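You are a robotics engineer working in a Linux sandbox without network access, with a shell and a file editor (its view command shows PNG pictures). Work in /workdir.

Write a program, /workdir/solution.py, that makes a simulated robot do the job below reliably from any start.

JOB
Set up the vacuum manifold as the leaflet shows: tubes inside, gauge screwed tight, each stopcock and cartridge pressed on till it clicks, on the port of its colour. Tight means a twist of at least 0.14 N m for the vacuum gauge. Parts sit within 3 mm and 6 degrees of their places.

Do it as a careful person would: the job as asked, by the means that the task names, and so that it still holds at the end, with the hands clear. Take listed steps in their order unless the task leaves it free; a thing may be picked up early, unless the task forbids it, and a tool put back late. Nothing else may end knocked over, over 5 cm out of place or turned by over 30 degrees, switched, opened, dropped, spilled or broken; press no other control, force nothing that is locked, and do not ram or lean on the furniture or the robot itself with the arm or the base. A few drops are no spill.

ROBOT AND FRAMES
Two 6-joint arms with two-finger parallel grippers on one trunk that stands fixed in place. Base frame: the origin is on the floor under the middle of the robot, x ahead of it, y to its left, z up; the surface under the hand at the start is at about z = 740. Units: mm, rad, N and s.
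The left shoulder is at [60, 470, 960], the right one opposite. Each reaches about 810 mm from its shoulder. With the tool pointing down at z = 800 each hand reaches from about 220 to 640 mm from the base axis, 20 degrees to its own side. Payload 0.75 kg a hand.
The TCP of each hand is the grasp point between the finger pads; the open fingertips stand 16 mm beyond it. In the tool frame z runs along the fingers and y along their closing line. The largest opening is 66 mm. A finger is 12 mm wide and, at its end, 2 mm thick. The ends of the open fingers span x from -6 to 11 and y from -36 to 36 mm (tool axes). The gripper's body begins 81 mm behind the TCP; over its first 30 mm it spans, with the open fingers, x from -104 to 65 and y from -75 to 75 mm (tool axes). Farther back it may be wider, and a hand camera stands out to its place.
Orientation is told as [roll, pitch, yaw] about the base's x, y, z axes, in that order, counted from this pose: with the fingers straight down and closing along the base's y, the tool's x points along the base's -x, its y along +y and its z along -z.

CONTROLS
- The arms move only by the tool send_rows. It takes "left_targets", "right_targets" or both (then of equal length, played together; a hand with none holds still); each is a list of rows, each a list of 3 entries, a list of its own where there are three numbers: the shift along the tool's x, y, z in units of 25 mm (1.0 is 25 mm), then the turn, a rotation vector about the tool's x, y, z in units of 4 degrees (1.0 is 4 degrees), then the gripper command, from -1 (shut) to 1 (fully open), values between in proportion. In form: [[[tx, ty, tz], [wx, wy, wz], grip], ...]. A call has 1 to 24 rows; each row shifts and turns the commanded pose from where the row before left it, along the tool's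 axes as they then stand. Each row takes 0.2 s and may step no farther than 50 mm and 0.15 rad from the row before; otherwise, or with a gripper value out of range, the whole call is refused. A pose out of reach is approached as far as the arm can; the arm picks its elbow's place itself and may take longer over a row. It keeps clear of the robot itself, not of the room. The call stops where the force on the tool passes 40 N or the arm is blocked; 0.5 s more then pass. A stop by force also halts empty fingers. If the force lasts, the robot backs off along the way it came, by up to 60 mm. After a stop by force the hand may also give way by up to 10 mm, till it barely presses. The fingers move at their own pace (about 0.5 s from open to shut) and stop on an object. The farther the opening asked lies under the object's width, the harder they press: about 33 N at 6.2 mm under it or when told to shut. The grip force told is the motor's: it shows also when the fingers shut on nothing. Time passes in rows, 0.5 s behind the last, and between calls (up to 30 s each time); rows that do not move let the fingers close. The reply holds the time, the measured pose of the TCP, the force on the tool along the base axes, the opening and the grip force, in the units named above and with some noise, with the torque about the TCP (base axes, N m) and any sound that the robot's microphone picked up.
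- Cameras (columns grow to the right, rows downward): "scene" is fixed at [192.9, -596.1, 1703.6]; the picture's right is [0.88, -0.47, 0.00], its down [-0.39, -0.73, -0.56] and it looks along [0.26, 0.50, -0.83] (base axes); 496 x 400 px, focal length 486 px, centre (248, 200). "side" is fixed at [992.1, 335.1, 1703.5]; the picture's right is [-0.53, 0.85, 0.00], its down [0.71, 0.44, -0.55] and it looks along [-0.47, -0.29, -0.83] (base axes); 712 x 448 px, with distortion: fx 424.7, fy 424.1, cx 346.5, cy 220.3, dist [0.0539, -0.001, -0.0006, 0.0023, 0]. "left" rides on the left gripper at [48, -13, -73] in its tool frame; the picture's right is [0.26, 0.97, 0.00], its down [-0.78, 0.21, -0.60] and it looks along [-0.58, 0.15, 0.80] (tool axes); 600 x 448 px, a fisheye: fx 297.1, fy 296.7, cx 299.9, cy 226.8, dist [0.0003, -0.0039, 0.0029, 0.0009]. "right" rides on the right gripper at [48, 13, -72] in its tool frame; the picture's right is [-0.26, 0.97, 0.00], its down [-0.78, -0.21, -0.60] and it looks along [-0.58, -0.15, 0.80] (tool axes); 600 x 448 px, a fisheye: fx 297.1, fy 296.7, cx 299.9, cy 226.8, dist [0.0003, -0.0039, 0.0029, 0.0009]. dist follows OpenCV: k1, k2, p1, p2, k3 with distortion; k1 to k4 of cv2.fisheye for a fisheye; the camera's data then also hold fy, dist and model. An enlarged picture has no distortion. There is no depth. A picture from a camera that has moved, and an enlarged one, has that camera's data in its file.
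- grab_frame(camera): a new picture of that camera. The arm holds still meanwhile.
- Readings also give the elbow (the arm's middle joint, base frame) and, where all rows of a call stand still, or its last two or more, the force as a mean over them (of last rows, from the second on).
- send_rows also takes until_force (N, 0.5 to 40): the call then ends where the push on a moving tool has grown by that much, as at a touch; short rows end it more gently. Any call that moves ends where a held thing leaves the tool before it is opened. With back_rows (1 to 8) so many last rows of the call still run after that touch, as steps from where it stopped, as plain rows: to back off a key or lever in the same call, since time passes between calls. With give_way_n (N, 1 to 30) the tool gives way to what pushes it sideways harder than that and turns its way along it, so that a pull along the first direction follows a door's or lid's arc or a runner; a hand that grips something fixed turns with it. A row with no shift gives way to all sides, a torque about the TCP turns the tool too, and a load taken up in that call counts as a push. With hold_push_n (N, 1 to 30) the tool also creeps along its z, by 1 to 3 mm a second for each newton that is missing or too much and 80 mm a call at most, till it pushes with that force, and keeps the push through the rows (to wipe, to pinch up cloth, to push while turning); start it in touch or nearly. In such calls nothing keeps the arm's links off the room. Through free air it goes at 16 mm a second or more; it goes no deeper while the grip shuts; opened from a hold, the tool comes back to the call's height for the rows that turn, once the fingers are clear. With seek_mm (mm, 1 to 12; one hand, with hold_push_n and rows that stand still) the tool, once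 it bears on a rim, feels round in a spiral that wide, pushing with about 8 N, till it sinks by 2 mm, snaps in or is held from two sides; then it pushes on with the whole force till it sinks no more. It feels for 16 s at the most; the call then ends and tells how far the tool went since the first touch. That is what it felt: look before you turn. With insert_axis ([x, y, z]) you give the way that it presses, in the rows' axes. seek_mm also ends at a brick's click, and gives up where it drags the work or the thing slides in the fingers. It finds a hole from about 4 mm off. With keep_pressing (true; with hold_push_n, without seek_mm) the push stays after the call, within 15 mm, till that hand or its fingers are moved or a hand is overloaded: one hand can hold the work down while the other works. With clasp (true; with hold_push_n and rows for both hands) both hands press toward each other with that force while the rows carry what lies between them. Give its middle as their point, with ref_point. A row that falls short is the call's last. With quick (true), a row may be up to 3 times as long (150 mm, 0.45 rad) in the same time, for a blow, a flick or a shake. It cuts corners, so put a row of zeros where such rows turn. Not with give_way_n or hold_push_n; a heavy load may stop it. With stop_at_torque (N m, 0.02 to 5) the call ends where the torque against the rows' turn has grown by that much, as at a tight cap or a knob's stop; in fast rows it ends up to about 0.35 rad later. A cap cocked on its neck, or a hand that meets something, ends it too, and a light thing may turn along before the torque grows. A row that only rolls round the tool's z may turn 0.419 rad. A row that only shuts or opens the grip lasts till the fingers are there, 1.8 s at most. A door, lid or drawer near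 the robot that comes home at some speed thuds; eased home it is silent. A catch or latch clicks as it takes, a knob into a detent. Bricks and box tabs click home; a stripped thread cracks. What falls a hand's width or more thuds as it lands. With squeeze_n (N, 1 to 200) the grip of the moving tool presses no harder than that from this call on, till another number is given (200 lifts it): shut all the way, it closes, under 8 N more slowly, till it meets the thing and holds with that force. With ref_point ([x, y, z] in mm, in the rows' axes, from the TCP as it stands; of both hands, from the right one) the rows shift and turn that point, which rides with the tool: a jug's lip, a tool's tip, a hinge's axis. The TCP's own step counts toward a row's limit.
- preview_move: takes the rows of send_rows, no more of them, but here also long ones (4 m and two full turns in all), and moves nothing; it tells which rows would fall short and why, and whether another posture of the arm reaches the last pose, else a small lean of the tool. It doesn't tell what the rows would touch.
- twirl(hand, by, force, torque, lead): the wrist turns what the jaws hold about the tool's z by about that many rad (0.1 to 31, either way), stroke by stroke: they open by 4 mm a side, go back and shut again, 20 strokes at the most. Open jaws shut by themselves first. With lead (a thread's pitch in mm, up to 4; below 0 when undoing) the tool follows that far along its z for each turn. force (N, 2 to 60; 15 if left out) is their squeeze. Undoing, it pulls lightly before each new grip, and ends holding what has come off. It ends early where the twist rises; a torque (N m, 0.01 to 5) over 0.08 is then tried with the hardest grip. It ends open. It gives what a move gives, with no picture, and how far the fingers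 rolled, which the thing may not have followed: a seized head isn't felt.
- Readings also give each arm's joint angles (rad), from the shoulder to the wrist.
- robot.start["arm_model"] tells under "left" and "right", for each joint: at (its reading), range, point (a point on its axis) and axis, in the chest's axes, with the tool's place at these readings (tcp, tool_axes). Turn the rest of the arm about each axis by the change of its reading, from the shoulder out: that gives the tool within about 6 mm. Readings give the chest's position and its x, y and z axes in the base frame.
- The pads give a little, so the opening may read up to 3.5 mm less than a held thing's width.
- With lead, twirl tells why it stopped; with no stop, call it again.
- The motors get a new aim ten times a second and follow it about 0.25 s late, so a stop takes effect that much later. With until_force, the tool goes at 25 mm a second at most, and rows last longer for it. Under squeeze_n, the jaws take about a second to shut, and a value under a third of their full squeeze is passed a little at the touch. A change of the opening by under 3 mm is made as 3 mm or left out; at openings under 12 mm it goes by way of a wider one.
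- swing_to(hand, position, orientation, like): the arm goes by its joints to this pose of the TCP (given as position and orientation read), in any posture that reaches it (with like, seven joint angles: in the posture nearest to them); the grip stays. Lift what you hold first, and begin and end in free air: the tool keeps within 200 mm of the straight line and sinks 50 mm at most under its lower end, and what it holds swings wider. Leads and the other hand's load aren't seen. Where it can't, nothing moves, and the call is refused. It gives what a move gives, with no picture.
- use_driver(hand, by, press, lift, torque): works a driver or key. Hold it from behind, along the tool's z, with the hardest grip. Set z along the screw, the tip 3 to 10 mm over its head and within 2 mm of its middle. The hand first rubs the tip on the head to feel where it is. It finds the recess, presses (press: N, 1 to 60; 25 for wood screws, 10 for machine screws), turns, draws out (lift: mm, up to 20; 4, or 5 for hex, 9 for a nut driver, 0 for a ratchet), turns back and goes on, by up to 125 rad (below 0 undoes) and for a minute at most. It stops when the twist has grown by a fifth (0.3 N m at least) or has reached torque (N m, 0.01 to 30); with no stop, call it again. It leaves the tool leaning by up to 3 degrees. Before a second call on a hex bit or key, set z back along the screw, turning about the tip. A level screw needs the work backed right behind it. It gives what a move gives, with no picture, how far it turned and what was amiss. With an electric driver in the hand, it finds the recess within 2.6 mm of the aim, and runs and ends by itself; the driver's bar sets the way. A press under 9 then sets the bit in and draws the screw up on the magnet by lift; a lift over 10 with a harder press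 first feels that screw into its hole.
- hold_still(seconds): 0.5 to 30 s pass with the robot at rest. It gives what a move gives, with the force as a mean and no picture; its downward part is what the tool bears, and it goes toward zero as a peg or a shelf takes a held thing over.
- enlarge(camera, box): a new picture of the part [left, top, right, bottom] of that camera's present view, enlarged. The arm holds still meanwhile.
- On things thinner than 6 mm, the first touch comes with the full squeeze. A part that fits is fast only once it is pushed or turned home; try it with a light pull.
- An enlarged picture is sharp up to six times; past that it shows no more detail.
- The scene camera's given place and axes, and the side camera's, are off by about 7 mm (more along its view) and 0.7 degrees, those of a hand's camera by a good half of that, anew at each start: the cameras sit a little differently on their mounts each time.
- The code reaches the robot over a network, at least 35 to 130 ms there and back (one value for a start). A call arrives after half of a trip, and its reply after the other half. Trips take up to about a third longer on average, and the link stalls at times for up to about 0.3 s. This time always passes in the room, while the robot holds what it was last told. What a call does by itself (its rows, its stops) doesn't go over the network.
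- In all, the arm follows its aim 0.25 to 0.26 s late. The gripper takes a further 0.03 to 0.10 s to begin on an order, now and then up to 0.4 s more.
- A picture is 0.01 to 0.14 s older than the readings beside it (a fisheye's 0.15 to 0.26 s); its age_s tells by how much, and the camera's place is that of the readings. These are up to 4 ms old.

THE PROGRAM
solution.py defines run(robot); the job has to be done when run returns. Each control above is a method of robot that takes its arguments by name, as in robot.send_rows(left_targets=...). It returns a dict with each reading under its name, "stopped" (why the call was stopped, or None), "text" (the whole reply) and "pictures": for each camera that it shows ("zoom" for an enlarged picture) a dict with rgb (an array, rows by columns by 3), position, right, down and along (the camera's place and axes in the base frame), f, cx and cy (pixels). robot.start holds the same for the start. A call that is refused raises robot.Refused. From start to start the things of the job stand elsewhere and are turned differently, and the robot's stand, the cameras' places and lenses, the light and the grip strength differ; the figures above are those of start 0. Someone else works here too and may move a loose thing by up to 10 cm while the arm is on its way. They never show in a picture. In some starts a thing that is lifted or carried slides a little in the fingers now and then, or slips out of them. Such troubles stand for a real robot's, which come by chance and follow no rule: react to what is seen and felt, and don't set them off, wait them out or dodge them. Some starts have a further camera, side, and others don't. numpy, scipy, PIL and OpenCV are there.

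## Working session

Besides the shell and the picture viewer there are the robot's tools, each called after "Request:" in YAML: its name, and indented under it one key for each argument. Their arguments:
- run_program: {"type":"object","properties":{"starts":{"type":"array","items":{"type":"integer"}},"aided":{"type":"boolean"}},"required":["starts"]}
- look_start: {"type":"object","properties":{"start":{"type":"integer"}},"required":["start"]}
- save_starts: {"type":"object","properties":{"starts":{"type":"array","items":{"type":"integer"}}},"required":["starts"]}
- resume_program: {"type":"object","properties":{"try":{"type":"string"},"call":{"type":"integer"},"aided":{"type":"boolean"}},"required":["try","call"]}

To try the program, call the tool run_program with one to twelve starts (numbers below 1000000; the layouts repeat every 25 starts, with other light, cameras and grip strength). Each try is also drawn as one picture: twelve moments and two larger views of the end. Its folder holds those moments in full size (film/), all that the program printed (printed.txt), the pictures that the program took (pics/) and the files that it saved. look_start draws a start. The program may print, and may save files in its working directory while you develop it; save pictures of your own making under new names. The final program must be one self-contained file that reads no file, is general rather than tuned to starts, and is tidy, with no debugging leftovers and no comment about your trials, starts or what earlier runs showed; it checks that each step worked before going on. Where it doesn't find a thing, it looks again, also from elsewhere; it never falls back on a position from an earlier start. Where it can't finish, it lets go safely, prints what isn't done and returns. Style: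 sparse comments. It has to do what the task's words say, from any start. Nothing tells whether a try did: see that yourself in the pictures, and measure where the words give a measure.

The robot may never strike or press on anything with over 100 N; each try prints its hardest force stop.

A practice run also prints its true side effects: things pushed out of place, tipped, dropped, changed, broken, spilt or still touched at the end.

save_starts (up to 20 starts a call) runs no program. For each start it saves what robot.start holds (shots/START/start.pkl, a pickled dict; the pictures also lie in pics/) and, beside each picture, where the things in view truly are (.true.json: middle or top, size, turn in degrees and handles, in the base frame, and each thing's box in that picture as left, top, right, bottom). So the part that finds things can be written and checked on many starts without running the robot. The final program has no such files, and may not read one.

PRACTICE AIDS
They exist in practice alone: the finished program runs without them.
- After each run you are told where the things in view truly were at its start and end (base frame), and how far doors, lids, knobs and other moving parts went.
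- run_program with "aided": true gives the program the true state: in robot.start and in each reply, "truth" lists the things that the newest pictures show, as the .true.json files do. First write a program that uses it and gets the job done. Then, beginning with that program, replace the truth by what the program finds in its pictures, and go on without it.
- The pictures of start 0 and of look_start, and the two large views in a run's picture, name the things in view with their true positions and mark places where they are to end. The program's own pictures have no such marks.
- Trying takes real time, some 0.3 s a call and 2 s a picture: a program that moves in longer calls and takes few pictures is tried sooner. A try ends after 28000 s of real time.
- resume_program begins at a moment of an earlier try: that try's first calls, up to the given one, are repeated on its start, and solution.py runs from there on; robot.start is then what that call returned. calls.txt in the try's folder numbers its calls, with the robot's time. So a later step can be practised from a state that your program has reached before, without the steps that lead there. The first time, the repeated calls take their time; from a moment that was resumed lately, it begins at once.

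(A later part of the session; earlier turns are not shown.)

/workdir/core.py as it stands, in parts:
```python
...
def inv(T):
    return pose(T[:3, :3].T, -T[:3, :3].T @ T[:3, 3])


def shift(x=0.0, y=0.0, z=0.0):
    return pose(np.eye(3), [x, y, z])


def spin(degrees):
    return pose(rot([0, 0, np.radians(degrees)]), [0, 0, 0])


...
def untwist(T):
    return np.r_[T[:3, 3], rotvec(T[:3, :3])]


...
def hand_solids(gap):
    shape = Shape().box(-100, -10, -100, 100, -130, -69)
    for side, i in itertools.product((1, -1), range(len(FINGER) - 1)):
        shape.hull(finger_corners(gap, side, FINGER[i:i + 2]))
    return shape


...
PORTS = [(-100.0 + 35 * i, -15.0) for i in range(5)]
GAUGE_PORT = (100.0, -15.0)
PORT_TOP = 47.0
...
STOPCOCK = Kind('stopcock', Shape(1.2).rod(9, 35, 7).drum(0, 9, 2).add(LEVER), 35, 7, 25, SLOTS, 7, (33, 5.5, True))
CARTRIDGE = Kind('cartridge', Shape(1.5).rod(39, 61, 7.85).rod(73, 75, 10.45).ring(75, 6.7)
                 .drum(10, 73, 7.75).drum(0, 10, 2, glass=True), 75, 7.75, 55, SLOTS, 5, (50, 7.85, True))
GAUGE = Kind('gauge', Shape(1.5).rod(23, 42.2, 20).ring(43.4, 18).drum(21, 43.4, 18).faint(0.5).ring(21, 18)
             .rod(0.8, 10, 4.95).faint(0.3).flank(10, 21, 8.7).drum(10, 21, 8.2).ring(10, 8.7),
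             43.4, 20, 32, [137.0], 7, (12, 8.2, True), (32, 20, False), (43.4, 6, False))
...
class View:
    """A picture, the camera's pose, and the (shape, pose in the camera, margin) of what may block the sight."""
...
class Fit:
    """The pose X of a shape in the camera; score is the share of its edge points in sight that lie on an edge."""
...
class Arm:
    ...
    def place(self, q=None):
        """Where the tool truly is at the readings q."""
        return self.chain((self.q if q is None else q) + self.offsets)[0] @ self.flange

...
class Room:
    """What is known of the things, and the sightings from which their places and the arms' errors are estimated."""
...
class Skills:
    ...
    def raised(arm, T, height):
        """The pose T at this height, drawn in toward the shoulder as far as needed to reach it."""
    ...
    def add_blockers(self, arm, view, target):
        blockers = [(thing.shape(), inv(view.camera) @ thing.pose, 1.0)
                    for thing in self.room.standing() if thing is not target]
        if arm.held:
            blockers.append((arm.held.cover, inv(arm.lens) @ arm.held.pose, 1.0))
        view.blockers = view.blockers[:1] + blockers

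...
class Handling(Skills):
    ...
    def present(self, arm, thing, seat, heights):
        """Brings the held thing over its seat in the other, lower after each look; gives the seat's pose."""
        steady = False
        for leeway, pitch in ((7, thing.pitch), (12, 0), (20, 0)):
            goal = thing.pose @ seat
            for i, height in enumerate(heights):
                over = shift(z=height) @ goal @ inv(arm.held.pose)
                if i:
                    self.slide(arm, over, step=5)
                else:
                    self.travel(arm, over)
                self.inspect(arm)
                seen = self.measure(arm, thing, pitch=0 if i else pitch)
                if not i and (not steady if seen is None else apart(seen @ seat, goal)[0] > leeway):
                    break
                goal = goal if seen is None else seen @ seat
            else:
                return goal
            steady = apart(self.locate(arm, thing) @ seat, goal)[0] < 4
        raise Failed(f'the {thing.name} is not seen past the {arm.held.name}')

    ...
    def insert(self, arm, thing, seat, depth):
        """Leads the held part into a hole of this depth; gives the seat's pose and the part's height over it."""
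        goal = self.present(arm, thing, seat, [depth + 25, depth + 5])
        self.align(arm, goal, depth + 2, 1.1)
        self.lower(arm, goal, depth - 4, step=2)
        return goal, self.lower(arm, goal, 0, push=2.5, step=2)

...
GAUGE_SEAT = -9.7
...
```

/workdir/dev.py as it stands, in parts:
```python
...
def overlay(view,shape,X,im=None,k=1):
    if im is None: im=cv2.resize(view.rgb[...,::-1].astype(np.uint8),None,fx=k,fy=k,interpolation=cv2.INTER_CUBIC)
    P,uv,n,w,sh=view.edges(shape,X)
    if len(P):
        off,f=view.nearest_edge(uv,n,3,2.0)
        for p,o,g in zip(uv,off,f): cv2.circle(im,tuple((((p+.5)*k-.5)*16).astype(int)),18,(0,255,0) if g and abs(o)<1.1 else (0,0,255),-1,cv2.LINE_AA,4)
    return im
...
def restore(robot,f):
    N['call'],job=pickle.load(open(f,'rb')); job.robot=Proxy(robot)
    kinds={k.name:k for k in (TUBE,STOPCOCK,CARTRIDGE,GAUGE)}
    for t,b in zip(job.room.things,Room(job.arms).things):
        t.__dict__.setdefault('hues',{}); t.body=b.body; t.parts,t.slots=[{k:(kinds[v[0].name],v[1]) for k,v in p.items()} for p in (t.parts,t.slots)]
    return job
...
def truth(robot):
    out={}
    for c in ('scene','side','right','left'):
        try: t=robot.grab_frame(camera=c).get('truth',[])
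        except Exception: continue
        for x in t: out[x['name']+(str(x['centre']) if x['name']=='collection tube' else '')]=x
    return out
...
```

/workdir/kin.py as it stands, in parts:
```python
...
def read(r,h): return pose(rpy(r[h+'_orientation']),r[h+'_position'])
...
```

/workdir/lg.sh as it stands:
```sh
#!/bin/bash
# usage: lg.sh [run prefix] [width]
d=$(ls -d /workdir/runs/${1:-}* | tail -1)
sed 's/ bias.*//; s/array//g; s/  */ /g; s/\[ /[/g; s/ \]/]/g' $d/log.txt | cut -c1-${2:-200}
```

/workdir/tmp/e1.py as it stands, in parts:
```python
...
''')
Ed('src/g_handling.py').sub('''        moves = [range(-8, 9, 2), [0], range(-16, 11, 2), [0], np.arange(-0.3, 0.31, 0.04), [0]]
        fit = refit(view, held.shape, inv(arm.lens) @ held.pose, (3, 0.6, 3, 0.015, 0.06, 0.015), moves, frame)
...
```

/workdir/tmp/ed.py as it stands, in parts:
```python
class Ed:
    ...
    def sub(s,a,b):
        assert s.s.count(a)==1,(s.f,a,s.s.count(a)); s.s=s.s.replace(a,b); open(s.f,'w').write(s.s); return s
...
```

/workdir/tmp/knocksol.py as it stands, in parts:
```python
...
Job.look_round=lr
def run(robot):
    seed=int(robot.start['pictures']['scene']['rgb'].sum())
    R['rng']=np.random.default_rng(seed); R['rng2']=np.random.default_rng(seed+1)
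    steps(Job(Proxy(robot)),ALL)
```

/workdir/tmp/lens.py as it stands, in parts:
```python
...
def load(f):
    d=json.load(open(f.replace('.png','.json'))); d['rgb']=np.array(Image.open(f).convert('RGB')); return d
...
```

View /workdir/runs/066_start139/film.png

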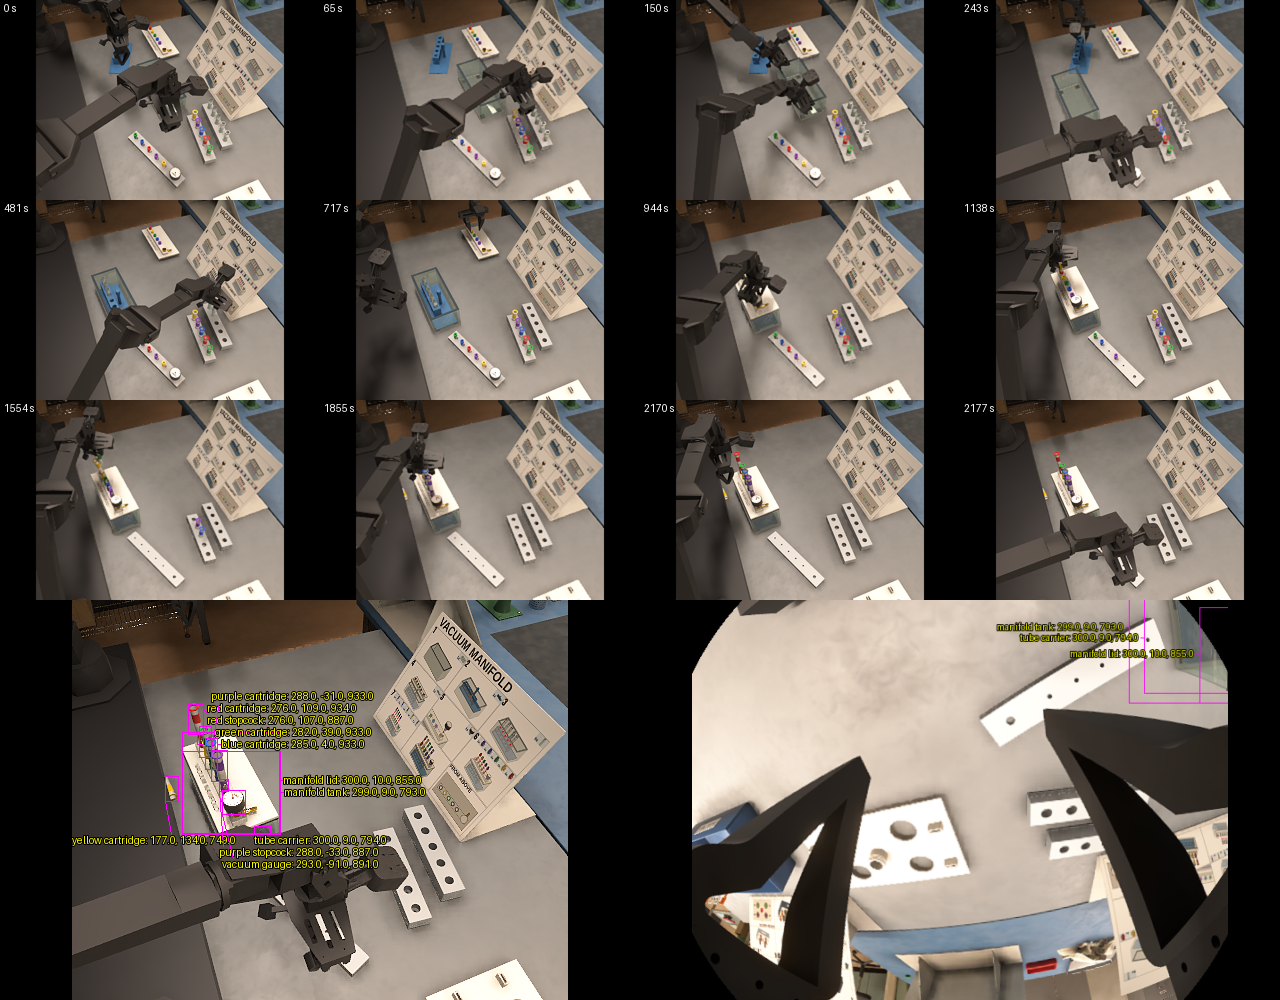

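```bash
cd /workdir && sed -n '785,905p' tmp/l.txt | grep -v "slide" | cut -c1-175; sed -n '570,590p' tmp/l.txt | cut -c1-150
```

```text
[720] took ('cartridge', 0) 8.6s
[721] travel right [283.5 70.1 994.4] miss [-2.1 -3.1 0.5] 0.8 deg gap 15.5 str 548 q5 1.14
[722] inspect cartridge True sc 0.93 sh 0.74 n 111 pinch [-0.3 -0.1 11.4] tip d [0.1 -0.1 -0.] rot [0.1 0.1 -0.] lean 0.6 gap 15.5 0.1s
[723] measure right lid (([305.9, 11.2, 831.]), -85.0, 'lean 0.0') sc 0.91 sh 0.56 n 417 d [0. -0.2 -0.2] [0. 0. 0.2] 1.6s
[725] inspect cartridge True sc 0.93 sh 0.74 n 112 pinch [-0.3 -0.1 11.4] tip d [0. 0.1 -0.] rot [-0. 0. 0.] lean 0.2 gap 15.5 0.1s
[726] measure right lid (([305.4, 11. , 831.]), -85.1, 'lean 0.0') sc 0.91 sh 0.51 n 401 d [0.1 -0.5 -0.2] [-0. -0. 0.2] 1.5s
[729] lower to 5.0 push 0 got [-0.2 -0.2 9.2] [-0.2 0.3 -0.2] F [-0.6 -1.2 1.1] gap 15.5
[730] lower to 0 push 2.5 got [-2.8 0.6 4.9] [0. 0.8 -0.1] F [2. 1.9 5.9] gap 15.3
[731] >> send_rows None | heard: snap
[731] press True h -0.3 [-2.2 -6.9 -3.3]
[732] inspect cartridge True sc 0.91 sh 0.71 n 104 pinch [-0.1 -0. 10.8] tip d [1.1 0.2 -1.1] rot [-0.1 1. 0.1] lean 0.9 gap 15.2 0.3s
[733] jaws [('right', 0.0, 15.2, 32.1, ([283.4, 70.8, 960.]))]
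[734] jaws [('right', 34, 34.2, 0.1, ([283.4, 70.8, 960.2]))]
[735] checkpoint put_cartridge1
[735] ===== put_cartridge:2
[735] SHIFT tank -38
[737] travel right [556.6 -345.5 851.4] miss [1.6 -0.8 1.8] 0.4 deg gap 66.0 str 443 q5 0.64
[738] measure right cartridge rack (([570.7, -266.7, 740.5]), -96.5, 'lean 0.2') sc 0.96 sh 0.90 n 468 d [0.2 -0.3 0.] [0.1 0.2 0.2] 0.3s
[741] measure right cartridge rack (([570.7, -267. , 740.5]), -96.4, 'lean 0.2') sc 0.96 sh 0.50 n 280 d [0.4 -0.3 0.] [0.1 0.1 0.2] 0.2s
[743] jaws [('right', 0.0, 15.9, 31.9, ([556.8, -346.8, 810.8]))]
[745] inspect cartridge True sc 0.95 sh 0.78 n 118 pinch [0.3 0.2 11.] tip d [0. 0.3 -0.4] rot [-0.1 -0.2 0.] lean 0.3 gap 15.9 0.1s
[745] took ('cartridge', 4) 1.0s
[747] travel right [284.2 75. 995.1] miss [3.7 -0.7 4.7] 0.7 deg gap 15.9 str 553 q5 1.16
[748] inspect cartridge True sc 0.96 sh 0.78 n 120 pinch [0.3 0.2 11.] tip d [0. -0.1 -0.] rot [0.1 -0. -0.] lean 0.6 gap 15.9 0.1s
[749] measure right lid (([302.6, 46. , 830.6]), -85.1, 'lean 0.1') sc 0.78 sh 0.54 n 337 d [4.2 -1. -1.4] [0.1 -0.1 0.2] 4.4s
[751] inspect cartridge True sc 0.92 sh 0.75 n 108 pinch [-1.1 -0.1 11.6] tip d [-5.6 -0.9 2.3] rot [0.6 -4.7 -0.2] lean 5.8 gap 15.7 0.4s
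[752] measure right lid (([302.4, 46.1, 830.8]), -85.1, 'lean 0.0') sc 0.81 sh 0.50 n 334 d [-0. -0.1 -0.3] [-0. -0. 0.] 1.6s
[758] lower to 5.0 push 0 got [-2.1 0.3 6.9] [0.1 0.3 -0.2] F [6.2 16.9 7.4] gap 15.6
[759] lower to 0 push 2.5 got [1.2 -2.4 -8.6] [-1.1 -0. -0.3] F [-1.3 -5. -1.6] gap 15.6
[760] inspect cartridge True sc 0.57 sh 0.72 n 63 pinch [-6.4 -0. 12.6] tip d [-20.9 0.3 4.3] rot [-0.3 -16.7 -0.1] lean 15.6 gap 15.6 0.3s
[761] >> send_rows None | heard: pop
[763] inspect cartridge True sc 0.74 sh 0.71 n 57 pinch [-15.5 0. 10.] tip d [-36.4 -0. -8.1] rot [0.1 -29.4 -0.1] lean 28.7 gap 15.6 0.4s
[764] >> send_rows None | right hand out of reach, approached as far as the arm can: row 3 (row 3: the arm is stretched; short by 21.0 mm and 0.122 rad)
[765] inspect cartridge True sc 0.83 sh 0.78 n 70 pinch [-19.6 -0. 7.4] tip d [-15.7 -0.1 -10.1] rot [0.1 -14.4 -0.] lean 35.5 gap 15.7 0.4s
[766] >> send_rows None | right hand out of reach, approached as far as the arm can: row 5 (row 5: the arm is stretched; short by 15.0 mm and 0.105 rad) / heard: pop
[766] press False h 23.6 [-5. -11.2 -2.]
[768] >> send_rows None | right hand out of reach, approached as far as the arm can: row 4 (row 4: the arm can't take that pose from this posture; short by 9.0 mm and 0.087 ra
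[769] travel right [284.1 84.8 1002.3] miss [37.8 23.6 105.4] 109.1 deg gap 15.7 str 521 q5 0.32
[770] inspect cartridge True sc 0.76 sh 0.77 n 65 pinch [-19.8 -0.1 7.5] tip d [-0.6 -0.2 -0.1] rot [0.1 -0.5 0.1] lean 94.2 gap 15.7 0.4s
[771] measure right lid FAIL sc 0.34 sh 0.16 n 76 d [-4.2 -0. 0.] [0. -0.3 0.] 3.3s
[772] >> send_rows None | right hand out of reach, approached as far as the arm can: row 6 (row 6: joint 6 at its end (1 is at the shoulder); short by 3.0 mm and 0.07 rad)
[773] >> send_rows None | right hand out of reach, approached as far as the arm can: row 1 (row 1: the arm can't take that pose from this posture; short by 8.0 mm and 0.035 ra
[773] travel right [218.9 23.1 1022.9] miss [65.5 89.5 84.7] 72.9 deg gap 15.7 str 560 q5 0.09
[774] SLOT switch 0.00 -> 0.23
[774] measure right lid FAIL sc 0.23 sh 0.15 n 44 d [-103.4 -0.4 0.8] [-0. 0.1 -0.1] 3.4s
[775] hunt right lid None all 0.29/0.44 0.24/0.58 0.28/0.45 0.24/0.19 0.36/0.24 0.24/0.37 0.33/0.25 0.32/0.36 1.9s
[775] best [(0.32, 0, 833, [0.09, 0.09, 0.07, 0.4, 0.08])]
[776] >> send_rows None | right hand out of reach, approached as far as the arm can: row 1 (row 1: joint 6 at its end (1 is at the shoulder); short by 7.0 mm and 0.07 rad)
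[777] travel right [137.9 14.4 1091.1] miss [66. -95.1 -70.] 48.7 deg gap 15.7 str 576 q5 1.31
[778] SLOT switch 0.38 -> 0.80
[778] measure right lid (([303. , 8.9, 830.4]), -84.5, 'lean 0.6') sc 0.80 sh 0.42 n 367 d [37.2 -2.7 -0.7] [-0.5 -0.3 0.6] 7.0s
[780] travel right [284.2 47.4 1002.9] miss [4.5 -16.6 -47.9] 36.2 deg gap 15.7 str 491 q5 1.25
[781] inspect cartridge True sc 0.71 sh 0.77 n 60 pinch [-20.3 -0.2 7.5] tip d [-0.4 -0.1 0.1] rot [0.1 0.2 0.1] lean 11.8 gap 15.7 0.3s
[782] measure right lid FAIL sc 0.58 sh 0.34 n 221 d [-2.1 2. -0.5] [0.1 -0.8 -0.7] 1.4s
[783] travel right [253. -1.8 1037.3] miss [19.4 -16.7 -48.] 27.7 deg gap 15.7 str 580 q5 1.69
[784] measure right lid (([305.8, 10.2, 831.3]), -85.0, 'lean 0.2') sc 0.90 sh 0.34 n 322 d [-0.8 3.1 0.1] [0.2 0.2 -0.6] 1.5s
[786] travel right [286.1 48.7 1003.1] miss [-2.8 -9.1 -27.5] 20.3 deg gap 15.7 str 492 q5 1.08
[787] inspect cartridge True sc 0.73 sh 0.77 n 61 pinch [-20.5 -0.2 7.5] tip d [-0.3 -0.1 -0.2] rot [0. -0.2 0.] lean 6.9 gap 15.7 0.3s
[788] measure right lid FAIL sc 0.60 sh 0.58 n 214 d [-1.2 0.6 0.6] [0.1 -0.2 -0.1] 1.8s
[790] inspect cartridge True sc 0.82 sh 0.79 n 75 pinch [-21.9 -0.1 5.9] tip d [-5.7 0.3 -5.7] rot [-0.1 -6.2 -0.2] lean 10.5 gap 15.7 0.3s
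[791] measure right lid FAIL sc 0.62 sh 0.67 n 302 d [-3.1 0.9 2.8] [0.4 -0.7 -0.3] 1.7s
[798] lower to 5.0 push 0 got [5.5 -0.1 3.2] [0.3 -0.8 0.7] F [1.1 0. -2.] gap 15.6
[799] lower to 0 push 2.5 got [8.1 -0.4 -1.] [0.2 -1.3 0.7] F [5.1 7.5 4.6] gap 15.6
[801] inspect cartridge True sc 0.69 sh 0.85 n 86 pinch [-23.8 -0.1 2.5] tip d [-8.4 -0.1 -11.8] rot [0.1 -11. 0.] lean 12.9 gap 15.6 0.3s
[803] inspect cartridge True sc 0.78 sh 0.83 n 98 pinch [-24.1 -0.2 2.4] tip d [-0.7 -0.5 -0.6] rot [0.2 -0.7 0.3] lean 3.7 gap 15.6 0.4s
[805] inspect cartridge True sc 0.79 sh 0.84 n 100 pinch [-24.3 -0.2 2.3] tip d [-0.5 -0. -0.8] rot [0. -0.8 0.] lean 3.8 gap 15.6 0.3s
[806] press False h -19.4 [0.6 0.6 -5.7]
[808] travel right [287.1 48.6 1006.2] miss [-3.5 -0.9 -1.2] 1.3 deg gap 15.6 str 445 q5 0.68
[809] inspect cartridge True sc 0.73 sh 0.84 n 96 pinch [-24.8 -0.4 1.7] tip d [-1.8 -0.4 -2.7] rot [0.2 -2.6 0.2] lean 3.3 gap 15.6 0.4s
[810] measure right lid (([306.5, 12.1, 830.6]), -85.1, 'lean 0.3') sc 0.80 sh 0.43 n 274 d [-2.7 2.3 -0.2] [0.3 0.2 -0.2] 4.5s
[812] inspect cartridge True sc 0.76 sh 0.85 n 100 pinch [-24.8 -0.4 1.2] tip d [-0.4 -0. -1.2] rot [0. -0.9 0.] lean 1.3 gap 15.6 0.4s
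[813] measure right lid (([306.9, 12.2, 832.4]), -84.9, 'lean 0.5') sc 0.71 sh 0.46 n 273 d [-1.6 1.7 1.6] [0.4 -0.2 0.] 1.7s
[820] lower to 5.0 push 0 got [3.1 -3. 9.4] [-0.4 -0.1 -0.6] F [0.9 4.7 -1.4] gap 15.6
[821] lower to 0 push 2.5 got [5.9 -3.8 8.6] [-0.8 -0.3 -0.3] F [-2.1 -2.5 6.] gap 15.6
[823] travel right [286.3 49.8 1006.9] miss [-4.5 0.9 0.] 0.8 deg gap 15.6 str 438 q5 0.64
[824] inspect cartridge True sc 0.77 sh 0.85 n 101 pinch [-24.7 -0.4 1.2] tip d [0.1 -0.3 0.1] rot [0.1 0.2 0.2] lean 0.7 gap 15.6 0.4s
[825] measure right lid (([306.3, 12.5, 831.7]), -85.0, 'lean 0.3') sc 0.84 sh 0.42 n 262 d [-1.5 0.9 0.6] [0.3 0.2 -0.1] 4.3s
[827] inspect cartridge True sc 0.80 sh 0.85 n 105 pinch [-24.7 -0.4 1.1] tip d [0. 0. -0.] rot [-0. -0. -0.] lean 0.4 gap 15.6 0.3s
[828] measure right lid (([306.4, 12.1, 831.9]), -85.2, 'lean 0.3') sc 0.73 sh 0.48 n 267 d [-0.8 0.8 0.6] [0.3 0. -0.2] 1.7s
[830] lower to 5.0 push 0 got [0.3 -1.1 9.4] [-0.3 0.5 -0.4] F [-0.2 0.1 -0.3] gap 15.6
[831] lower to 0 push 2.5 got [-0. -0.2 4.6] [-0.1 0.7 -0.2] F [-4.4 -9.7 3.7] gap 15.5
[832] >> send_rows None | heard: snap
[832] press True h -0.7 [1.6 1.9 0.9]
[833] inspect cartridge True sc 0.79 sh 0.84 n 104 pinch [-24.7 -0.1 0.7] tip d [-0.4 1.4 -1.2] rot [-0.5 -0.9 -1.] lean 1.9 gap 15.5 0.4s
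[834] lower to 0 push 1 got [0.1 -0.3 0.1] [0.3 0.3 -0.3] F [2.1 2.8 0.6] gap 15.5
[835] inspect cartridge True sc 0.78 sh 0.84 n 102 pinch [-24.7 0. 0.5] tip d [-0.1 0.2 -0.4] rot [-0.1 -0.3 -0.1] lean 0.7 gap 15.5 0.4s
[836] jaws [('right', 0.0, 15.5, 32.1, ([287.1, 52. , 972.7]))]
[837] jaws [('right', 34, 33.5, 0.1, ([286.4, 52.5, 971.8]))]
[838] checkpoint put_cartridge2
[528] slide right [285.7 69.5 918.3] miss [-1.2 -0.7 -0.5] 0.2 deg gap 12.6 str 524 q5 0.93
[529] lever 0.5
[529] inspect stopcock True sc 0.94 sh 0.62 n 46 pinch [-0.4 -0.1 11.8] tip d [0. 0.1 -0.] rot [-0.4 -0. -0.4] lean 0.1 gap 12.6 0.2s
[530] measure right lid (([307.2, 10.9, 831.4]), -85.6, 'lean 0.2') sc 0.90 sh 0.30 n 248 d [0.4 0.2 0.2] [0.2 0. 0.] 0.9s
[531] slide right [285.8 69.3 915.9] miss [-0.6 0.9 -0.6] 0.3 deg gap 12.6 str 523 q5 0.91
[532] slide right [285.8 69.3 915.9] miss [-0.2 -0.8 -1.7] 0.3 deg gap 12.6 str 523 q5 0.92
[533] lower to 5.0 push 0 got [0.5 -0.9 3.9] [-0.3 -0.3 -0.1] F [-5.2 -10.4 -3.4] gap 12.6
[534] KNOCK right [285.9 70.1 906.1] stopcock
[534] RETRY Stopped('fake knock')
[534] checkpoint retry534
[535] slide left [331.4 423.9 989.] miss [0.1 0. 0.1] 0.0 deg gap 65.7 str 359 q5 1.35
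[536] slide right [285.9 70.1 946.2] miss [0.3 -0.7 -2.2] 0.4 deg gap 12.6 str 533 q5 1.01
[540] TRUTH [('manifold tank', [299.0, 9.0, 793.0], 0, -85.0), ('red stopcock', [275.0, 106.0, 887.0], 0, -86.0), ('yellow stopcock', [280.0, 71.0, 92
[540] LOOK_ROUND
[541] travel left [330.3 423.1 989.9] miss [0.4 1. -1.2] 0.5 deg gap 65.7 str 358 q5 1.35
[542] slide right [286.4 69.6 1005.1] miss [-0.3 -0.4 -3.8] 0.5 deg gap 12.6 str 555 q5 1.20
[543] travel right [266.2 -19.8 1037.3] miss [0.4 -0.3 1.3] 0.4 deg gap 12.6 str 570 q5 1.78
[544] measure right lid (([306.5, 10.6, 831.9]), -85.3, 'lean 0.3') sc 0.98 sh 0.43 n 348 d [0.6 -0.6 0.6] [-0. 0.3 0.3] 0.2s
[545] travel right [330.3 -422.9 989.9] miss [-0.1 1.1 0.7] 0.5 deg gap 12.6 str 360 q5 1.35
[545] LOOK_ROUND done
[547] travel right [285.7 69.6 938.9] miss [-0.9 -1.9 -3.8] 0.5 deg gap 12.6 str 530 q5 0.98
```

```bash
cd /workdir && ls runs/066_start139/ov | grep "^74[0-9]\|^75[0-2]"; python3 - <<'EOF'
import json,glob,numpy as np
for f in sorted(glob.glob('/workdir/runs/066_start139/pics/*zoom.json')):
    n=int(f.split('/')[-1].split('_')[0])
    j=json.load(open(f))
    if 900<n<990: print(n,j['position'],j['f'])
EOF
grep "^747 \|^750 " runs/066_start139/drift.txt | cut -c1-200
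```

```text
741_cartridge_rack.jpg
745_held_cartridge.jpg
748_held_cartridge.jpg
749_lid.jpg
751_held_cartridge.jpg
752_lid.jpg
901 [495.4, -298.4, 901.8] 182.1
904 [496.6, -302.1, 860.8] 139.9
920 [261.6, -235.5, 1002.0] 459.0
922 [468.9, -252.7, 1008.6] 472.7
924 [503.9, -223.7, 982.2] 460.1
927 [246.0, -66.0, 1040.8] 674.2
928 [246.0, -66.0, 1040.8] 190.0
930 [252.2, -63.7, 1020.9] 675.2
931 [252.2, -63.7, 1020.9] 139.9
935 [252.3, -64.5, 1007.6] 675.2
937 [250.4, -64.4, 1006.6] 664.8
943 [484.2, -299.8, 897.3] 139.9
945 [469.9, -253.3, 1007.3] 466.9
947 [495.5, -252.4, 898.3] 139.9
950 [495.8, -251.7, 859.7] 139.9
953 [496.2, -250.5, 892.2] 688.7
955 [251.6, -100.0, 1042.9] 687.6
956 [251.5, -100.0, 1042.9] 294.5
958 [255.7, -98.8, 1022.4] 687.6
959 [255.7, -98.8, 1022.3] 264.4
965 [253.8, -99.2, 1008.9] 687.6
971 [225.9, -49.3, 1112.1] 350.8
973 [164.5, -61.6, 1187.8] 564.5
975 [183.5, -35.6, 1154.5] 389.1
977 [167.3, -11.7, 1136.0] 364.6
979 [190.4, -60.9, 1168.5] 236.1
981 [136.2, 25.5, 1068.6] 344.6
983 [177.1, -26.7, 1094.0] 196.2
747 right 0.0 0.0 1.1856363872858755 -0.8281945883238041 0.8417842703117575 -0.051689353882020596 1.1555067625438324 0.01684964529615103 -0.5868689856267792 0.7024721348298044 3.2728761264955892 0.007
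750 right 0.0 0.0 1.1861907584776712 -0.844073065079542 0.9377832265510534 -0.05126230484316145 1.067084303924306 0.01300049801406805 1.107434876906268 0.32344189618697783 -1.9551141459985502 0.003649
```

View /workdir/runs/066_start139/ov/749_lid.jpg

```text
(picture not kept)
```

```bash
cd /workdir && cat > tmp/slot139.py <<'EOF'
import sys,pickle,json,glob,time
sys.path.insert(0,'/workdir')
import numpy as np, cv2
from PIL import Image
import core
from core import *
import dev
d='/workdir/runs/066_start139/'
class R: Refused=Exception; start={}
job=dev.restore(R(),d+'ck_put_cartridge1.pkl')
_,j2=pickle.load(open(d+'ck_retry850.pkl','rb'))
arm=job.right; lid=job.room.lid
q=[np.array(l.split()[4:10],float) for l in open(d+'drift.txt') if l.startswith('747 ')][0]
ims=[]
for n in (928,):
    j=json.load(open(d+'pics/%03d_zoom.json'%n)); j['rgb']=np.array(Image.open(d+'pics/%03d_zoom.png'%n).convert('RGB'))
    arm.q=q; arm.gap=15.9; arm.held=j2.right.held
    view=View(j,arm.place()@arm.lens); view.blockers.append((hand_solids(arm.gap), inv(arm.lens), 0.8))
    job.add_blockers(arm,view,lid)
    shape=lid.shape()
    T=shift(302.6,46,830.6)@spin(-85.1)
    fit=Fit(view,shape,inv(view.camera)@T,(5,0.025))
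    print(fit.score,fit.count,fit.total,fit.share)
    for i in range(-3,4):
        f=Fit(view,shape,fit.X@shift(x=35*i),(5,0.025)); print(i,'%.2f %d %.0f %.2f'%(f.score,f.count,f.total,f.share),untwist(inv(fit.X)@f.X)[:3])
        if i in(0,1): ims.append(dev.overlay(view,shape,f.X,k=2)[:700,:900])
cv2.imwrite('tmp/a.png',np.hstack(ims))
EOF
python3 tmp/slot139.py
```

```text
0.3052516411378556 164 457.0 0.5364472753007785
-3 0.32 145 390 0.46 [-106.5    1.1   -2.4]
-2 0.29 171 494 0.54 [-70.3  -0.7   0.4]
-1 0.32 184 484 0.56 [-34.5  -0.6   1.4]
0 0.31 157 450 0.54 [0.8 0.2 1.8]
1 0.30 176 516 0.54 [34.6 -0.6  0.9]
2 0.26 148 532 0.50 [68.8  0.2  0.8]
3 0.23 111 481 0.41 [105.8   1.2  -1.1]
```

View /workdir/tmp/a.png

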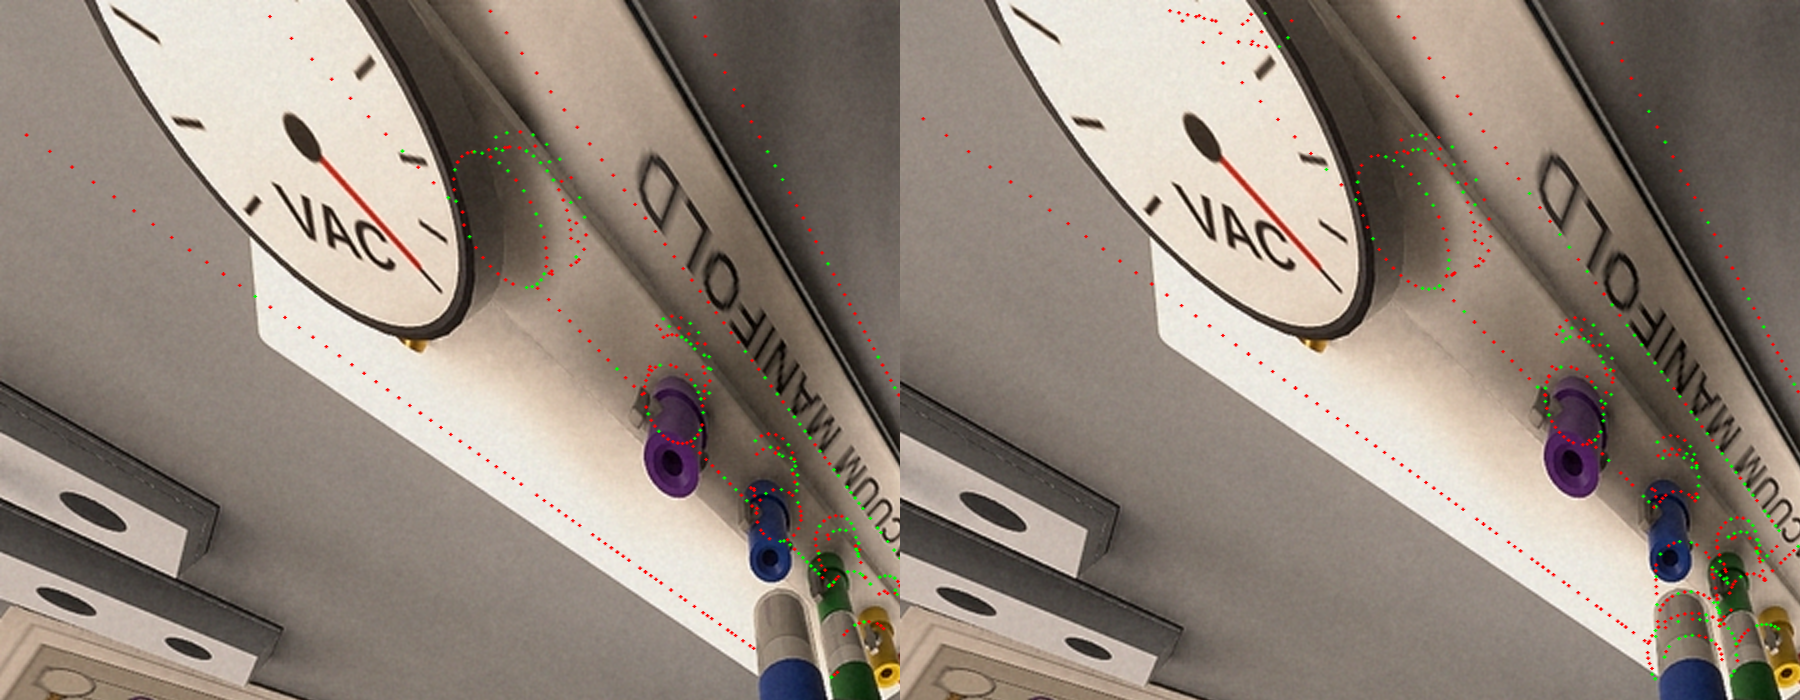

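```bash
cd /workdir && python3 - <<'EOF'
import glob,cv2,numpy as np
for ov in ('749_lid','752_lid'):
    a=cv2.resize(cv2.imread('/workdir/runs/066_start139/ov/%s.jpg'%ov),(60,60),interpolation=cv2.INTER_AREA).astype(float)
    r=sorted((np.abs(cv2.resize(cv2.imread(f),(60,60),interpolation=cv2.INTER_AREA)-a).mean(),f[-12:]) for f in glob.glob('/workdir/runs/066_start139/pics/[78]*zoom.png'))
    print(r[:2])
EOF
```

```text
[(np.float64(1.276851851851852), '807_zoom.png'), (np.float64(7.796666666666667), '810_zoom.png')]
[(np.float64(1.2997222222222222), '810_zoom.png'), (np.float64(7.255648148148148), '780_zoom.png')]
```

```bash
cd /workdir && sed -i 's/for n in (928,)/for n in (807,)/' tmp/slot139.py && python3 tmp/slot139.py
```

```text
0.7613636363636364 332 396.0 0.5372076541459957
-3 0.46 164 330 0.46 [-104.7    0.1   -0.7]
-2 0.49 223 412 0.55 [-70.5   0.1  -1. ]
-1 0.54 251 412 0.57 [-35.4   0.   -0.4]
0 0.76 330 396 0.54 [ 0.  0. -0.]
1 0.77 366 436 0.55 [34.8  0.  -0.1]
2 0.61 305 461 0.50 [69.7  0.1 -0.2]
3 0.42 195 429 0.40 [104.9   0.3  -0.4]
```

View /workdir/tmp/a.png

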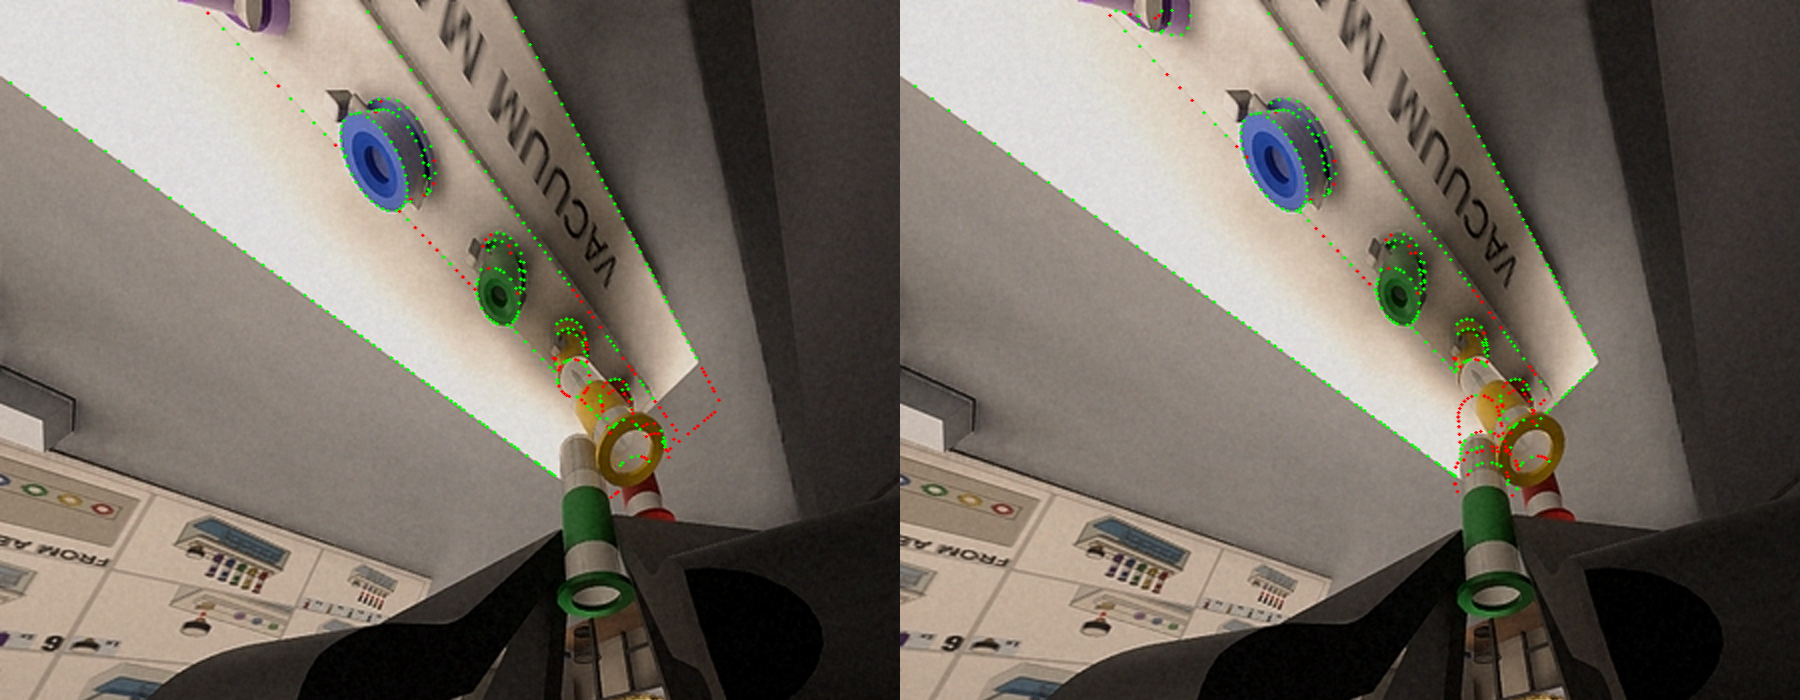

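```bash
cd /workdir && cat > tmp/moves.py <<'EOF'
import glob,json,re,os,numpy as np
out=[]
for d in sorted(glob.glob('/workdir/runs/0*')):
    if not os.path.exists(d+'/truth.txt') or not os.path.exists(d+'/log.txt'): continue
    steps=[(int(m[1]),m[2]) for m in re.finditer(r'\[(\d+)\] ===== (\S+)',open(d+'/log.txt').read())]
    if not steps: continue
    last={}
    for l in open(d+'/truth.txt'):
        n,t=json.loads(l)
        st=[s for c,s in steps if c<=n]; st=st[-1] if st else '?'
        for x in t:
            nm=x['name']
            if nm in('manifold tank','tube carrier','manifold lid','valve holder') or 'rack' in nm or 'holder' in nm:
                c=np.array(x['centre'])
                if nm in last:
                    n0,s0,c0=last[nm]
                    dd=np.linalg.norm(c[:2]-c0[:2])
                    busy=(nm=='manifold tank' and 'draw_tank' in (st,s0)) or (nm=='tube carrier' and 'put_carrier' in(st,s0)) or (nm=='manifold lid' and 'put_lid' in (st,s0))
                    if dd>25 and not busy and abs(c[2]-c0[2])<3: out.append((d[-12:],nm,s0,st,round(dd)))
                last[nm]=n,st,c
for o in out: print(*o)
print(len(glob.glob('/workdir/runs/0*/truth.txt')))
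EOF
python3 tmp/moves.py; grep -n "CARTRIDGE = \|STOPCOCK = \|GAUGE = \|^PORT_TOP\|^PORTS\|^GAUGE_PORT\|^RIM\|^TUBE = " -A1 src/b_shapes.py | cut -c1-160
```

```text
/029_start32 tube carrier prepare draw_tank 90
041_start110 manifold tank prepare prepare 67
/051_start14 manifold lid push_out push_out 76
/051_start20 manifold lid push_out push_out 73
/051_start22 manifold lid push_out push_out 92
/051_start24 manifold lid push_out push_out 56
/052_start20 manifold lid push_out push_out 102
/052_start22 manifold lid push_out push_out 61
/052_start45 manifold lid push_out push_out 73
/052_start49 manifold lid push_out push_out 99
/053_start65 manifold tank put_carrier put_carrier 79
055_start113 manifold tank shove put_tube:2 56
055_start113 tube carrier shove put_tube:2 56
055_start113 manifold tank put_tube:2 put_tube:2 56
055_start113 tube carrier put_tube:2 put_tube:2 55
055_start114 manifold tank shove put_tube:2 75
055_start114 tube carrier shove put_tube:2 75
055_start114 manifold tank put_tube:3 put_tube:3 71
055_start114 manifold tank put_tube:3 put_tube:3 42
055_start114 manifold tank put_tube:3 put_tube:3 100
055_start114 tube carrier put_tube:3 put_tube:3 100
055_start115 manifold tank shove put_carrier 63
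055_start115 manifold tank put_tube:0 put_tube:0 59
055_start115 tube carrier put_tube:0 put_tube:0 59
055_start116 manifold tank shove put_lid 72
055_start116 tube carrier shove put_lid 72
055_start116 manifold tank put_lid put_lid 70
055_start116 tube carrier put_lid put_lid 70
055_start117 manifold tank shove put_lid 74
055_start117 tube carrier shove put_lid 74
055_start117 manifold tank put_lid put_lid 74
055_start117 tube carrier put_lid put_lid 73
055_start120 manifold tank shove put_carrier 76
055_start120 manifold tank put_carrier put_carrier 76
066_start127 tube carrier prepare draw_tank 55
164
147:PORTS = [(-100.0 + 35 * i, -15.0) for i in range(5)]
148:GAUGE_PORT = (100.0, -15.0)
149:PORT_TOP = 47.0
150:RIM = 105.0
151-TANK_FLOOR = 8.0
--
204:TUBE = Kind('tube', Shape(1.5).faint(0.4).drum(0, 85, 8, glass=True).flank(8, 62, 8).rod(62, 78.2, 8).flank(78.2, 85, 8)
205-            .ring(85, 8), 85, 8, 70, SLOTS, 5, (50, 8, False))
--
208:STOPCOCK = Kind('stopcock', Shape(1.2).rod(9, 35, 7).drum(0, 9, 2).add(LEVER), 35, 7, 25, SLOTS, 7, (33, 5.5, True))
209:CARTRIDGE = Kind('cartridge', Shape(1.5).rod(39, 61, 7.85).rod(73, 75, 10.45).ring(75, 6.7)
210-                 .drum(10, 73, 7.75).drum(0, 10, 2, glass=True), 75, 7.75, 55, SLOTS, 5, (50, 7.85, True))
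211:GAUGE = Kind('gauge', Shape(1.5).rod(23, 42.2, 20).ring(43.4, 18).drum(21, 43.4, 18).faint(0.5).ring(21, 18)
212-             .rod(0.8, 10, 4.95).faint(0.3).flank(10, 21, 8.7).drum(10, 21, 8.2).ring(10, 8.7),
```

```bash
cd /workdir && ./lg.sh 066_start145 170 > tmp/l.txt; n=$(grep -n "passed its limit" tmp/l.txt | head -1 | cut -d: -f1); sed -n "$((n-22)),$((n+22))p" tmp/l.txt
```

```text
[536] measure right tube rack (([669.4, -316.5, 740.2]), -95.3, 'lean 0.3') sc 1.00 sh 0.94 n 284 d [0.7 -0.9 -0.4] [-0.3 -0. 0.2] 0.2s
[537] travel right [329.9 -423.1 990.] miss [1.1 0.3 -0.1] 0.4 deg gap 12.4 str 361 q5 1.32
[537] LOOK_ROUND done
[539] travel right [305.6 73.2 939.1] miss [-1.4 0.8 -0.6] 0.2 deg gap 12.4 str 533 q5 0.93
[540] lever 1.0
[540] inspect stopcock True sc 0.93 sh 0.58 n 43 pinch [-0.4 0. 11.7] tip d [0.4 0.2 -0.4] rot [-0.9 1.3 -0.6] lean 1.6 gap 12.4 0.2s
[541] measure right lid (([341. , 22.5, 831.6]), -71.0, 'lean 0.1') sc 0.92 sh 0.47 n 337 d [0.3 -0.3 -0.4] [0.1 0.1 -0.2] 0.6s
[542] slide right [305.4 72.5 918.5] miss [-0.7 -0. -1.1] 0.3 deg gap 12.4 str 521 q5 0.81
[543] lever 0.5
[543] inspect stopcock True sc 0.98 sh 0.59 n 46 pinch [-0.4 -0. 11.8] tip d [-0. 0. 0.1] rot [-0.3 -0. -0.4] lean 0.2 gap 12.4 0.2s
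[544] measure right lid (([341. , 22.9, 831.9]), -70.8, 'lean 0.2') sc 0.90 sh 0.40 n 293 d [-0.1 -0.1 -0.] [0. 0.2 0.] 0.9s
[545] lower to 5.0 push 0 got [-0.7 -0.8 6.6] [-0.1 0.3 0.1] F [4.3 7.2 1.6] gap 12.4
[546] lower to 0 push 2.5 got [-0.8 -0.3 1.3] [0.1 0.3 0.3] F [0.7 1.1 3.3] gap 12.4
[547] lever -0.5
[547] inspect stopcock True sc 0.93 sh 0.59 n 43 pinch [-0.3 -0. 11.8] tip d [0.1 -0.1 -0.1] rot [0.4 0. 0.4] lean 0.5 gap 12.4 0.2s
[548] >> send_rows None | heard: snap
[548] press True h 0.2 [-3.2 -5.7 -2.7]
[549] jaws [('right', 0.0, 12.4, 28.4, ([304.5, 71.9, 905.]))]
[550] jaws [('right', 34, 33.4, 0.0, ([304.4, 72. , 904.9]))]
[551] checkpoint put_cock1
[551] ===== put_cock:2
[551] SHIFT stopcock rack -76
[553] >> send_rows stopped in row 6 (right hand): the force on the tool passed its limit at 51 N (the readings are from after the stop); the commanded pose is now the mea
[553] RETRY Stopped('stopped in row 6 (right hand): the force on the tool passed its limit at 51 N (the readings are from after the stop); the commanded pose is now the m
[553] checkpoint retry553
[554] slide left [328.3 423.6 991.3] miss [0. 0. 0.] 0.0 deg gap 65.7 str 359 q5 1.35
[555] slide right [372. -118.6 902.8] miss [-0.1 -0.1 -2.6] 0.5 deg gap 66.0 str 445 q5 1.00
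[559] TRUTH [('manifold tank', [335.0, 27.0, 793.0], 0, -69.0)]
[559] LOOK_ROUND
[560] travel left [329.9 422.9 990.] miss [0.5 -0. -2.2] 0.6 deg gap 65.7 str 360 q5 1.35
[561] slide right [372.1 -118.5 960.9] miss [0.1 -0.3 -2.5] 0.6 deg gap 66.0 str 464 q5 1.14
[563] travel right [270.4 4.4 1019.9] miss [0.2 1.3 -1.2] 0.5 deg gap 66.0 str 557 q5 1.52
[564] measure right lid (([340.5, 23.6, 832.3]), -70.1, 'lean 0.1') sc 0.92 sh 0.93 n 680 d [-1.1 -0.5 0.2] [-0.1 0.1 0.8] 1.3s
[565] travel right [332.4 -188.5 920.9] miss [-0.9 1. -0.5] 0.4 deg gap 66.0 str 427 q5 1.16
[566] SLOT switch 0.57 -> 0.97
[566] measure right stopcock rack (([376. , -271.2, 739.5]), -86.6, 'lean 0.1') sc 0.97 sh 0.98 n 402 d [76. 0.8 -0.5] [0. 0.1 -0.3] 2.3s
[567] travel right [525. -309.1 927.9] miss [-1.6 -0.9 -0.5] 0.4 deg gap 66.0 str 524 q5 1.37
[568] measure right cartridge rack (([562.9, -315.7, 740.2]), -101.6, 'lean 0.1') sc 0.93 sh 0.87 n 653 d [-0.4 -0. 0.2] [0.1 -0. -0.] 0.3s
[569] travel right [329.9 -423.1 990.] miss [-0.5 0.7 0.3] 0.3 deg gap 66.0 str 361 q5 1.32
[569] LOOK_ROUND done
[571] travel right [371.7 -196.5 812.5] miss [-0.3 -0.8 -0.1] 0.3 deg gap 66.0 str 372 q5 0.64
[572] measure right stopcock rack (([376. , -271.5, 739.8]), -86.5, 'lean 0.1') sc 0.99 sh 0.55 n 200 d [0.2 -0.1 0.2] [0.1 -0.1 0.2] 0.2s
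[573] slide right [371.3 -196.6 808.5] miss [0.3 -0.3 1.8] 0.3 deg gap 31.9 str 371 q5 0.62
[574] slide right [371.3 -196.6 782.5] miss [0.6 0.7 0.6] 0.6 deg gap 31.9 str 370 q5 0.56
[575] measure right stopcock rack (([376.2, -271.7, 739.8]), -86.5, 'lean 0.2') sc 0.92 sh 0.52 n 161 d [0.2 0. 0.1] [0.1 -0.1 0.1] 0.8s
```

```bash
cd /workdir && cat > tmp/e3.py <<'EOF'
from ed import Ed
Ed('src/g_handling.py').sub('''                over = shift(z=height) @ goal @ inv(arm.held.pose)
                if i:
''','''                seated = goal @ inv(arm.held.pose)
                over = self.raised(arm, seated, seated[2, 3] + height)
                if i:
''')
Ed('src/g_handling.py').sub('''        goal = self.present(arm, thing, seat, [depth + 25, depth + 5])
''','''        tallest = thing.shape().points[:, 2].max() - seat[2, 3]
        goal = self.present(arm, thing, seat, [tallest + 8] * int(tallest > depth + 25) + [depth + 25, depth + 5])
''')
EOF
PYTHONPATH=tmp python3 tmp/e3.py && ./build.sh && python3 - <<'EOF'
import sys; sys.path.insert(0,'/workdir')
from core import *
r=Room([])
lid=r.lid
lid.parts['gauge',0]=GAUGE,(*GAUGE_PORT,PORT_TOP+GAUGE_SEAT)
print(lid.shape().points[:,2].max()-38)
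lid.parts['stopcock',0]=STOPCOCK,(*PORTS[0],38)
print(lid.shape().points[:,2].max()-64)
lid.parts['cartridge',0]=CARTRIDGE,(*PORTS[0],64)
print(lid.shape().points[:,2].max()-64)
EOF
sed -i "s/^def run(robot):/def run(robot):\n    N['dump']=1/" tmp/knocksol.py; cp tmp/knocksol.py solution.py
```

```text
42.69999999999999
16.69999999999999
75.0
```

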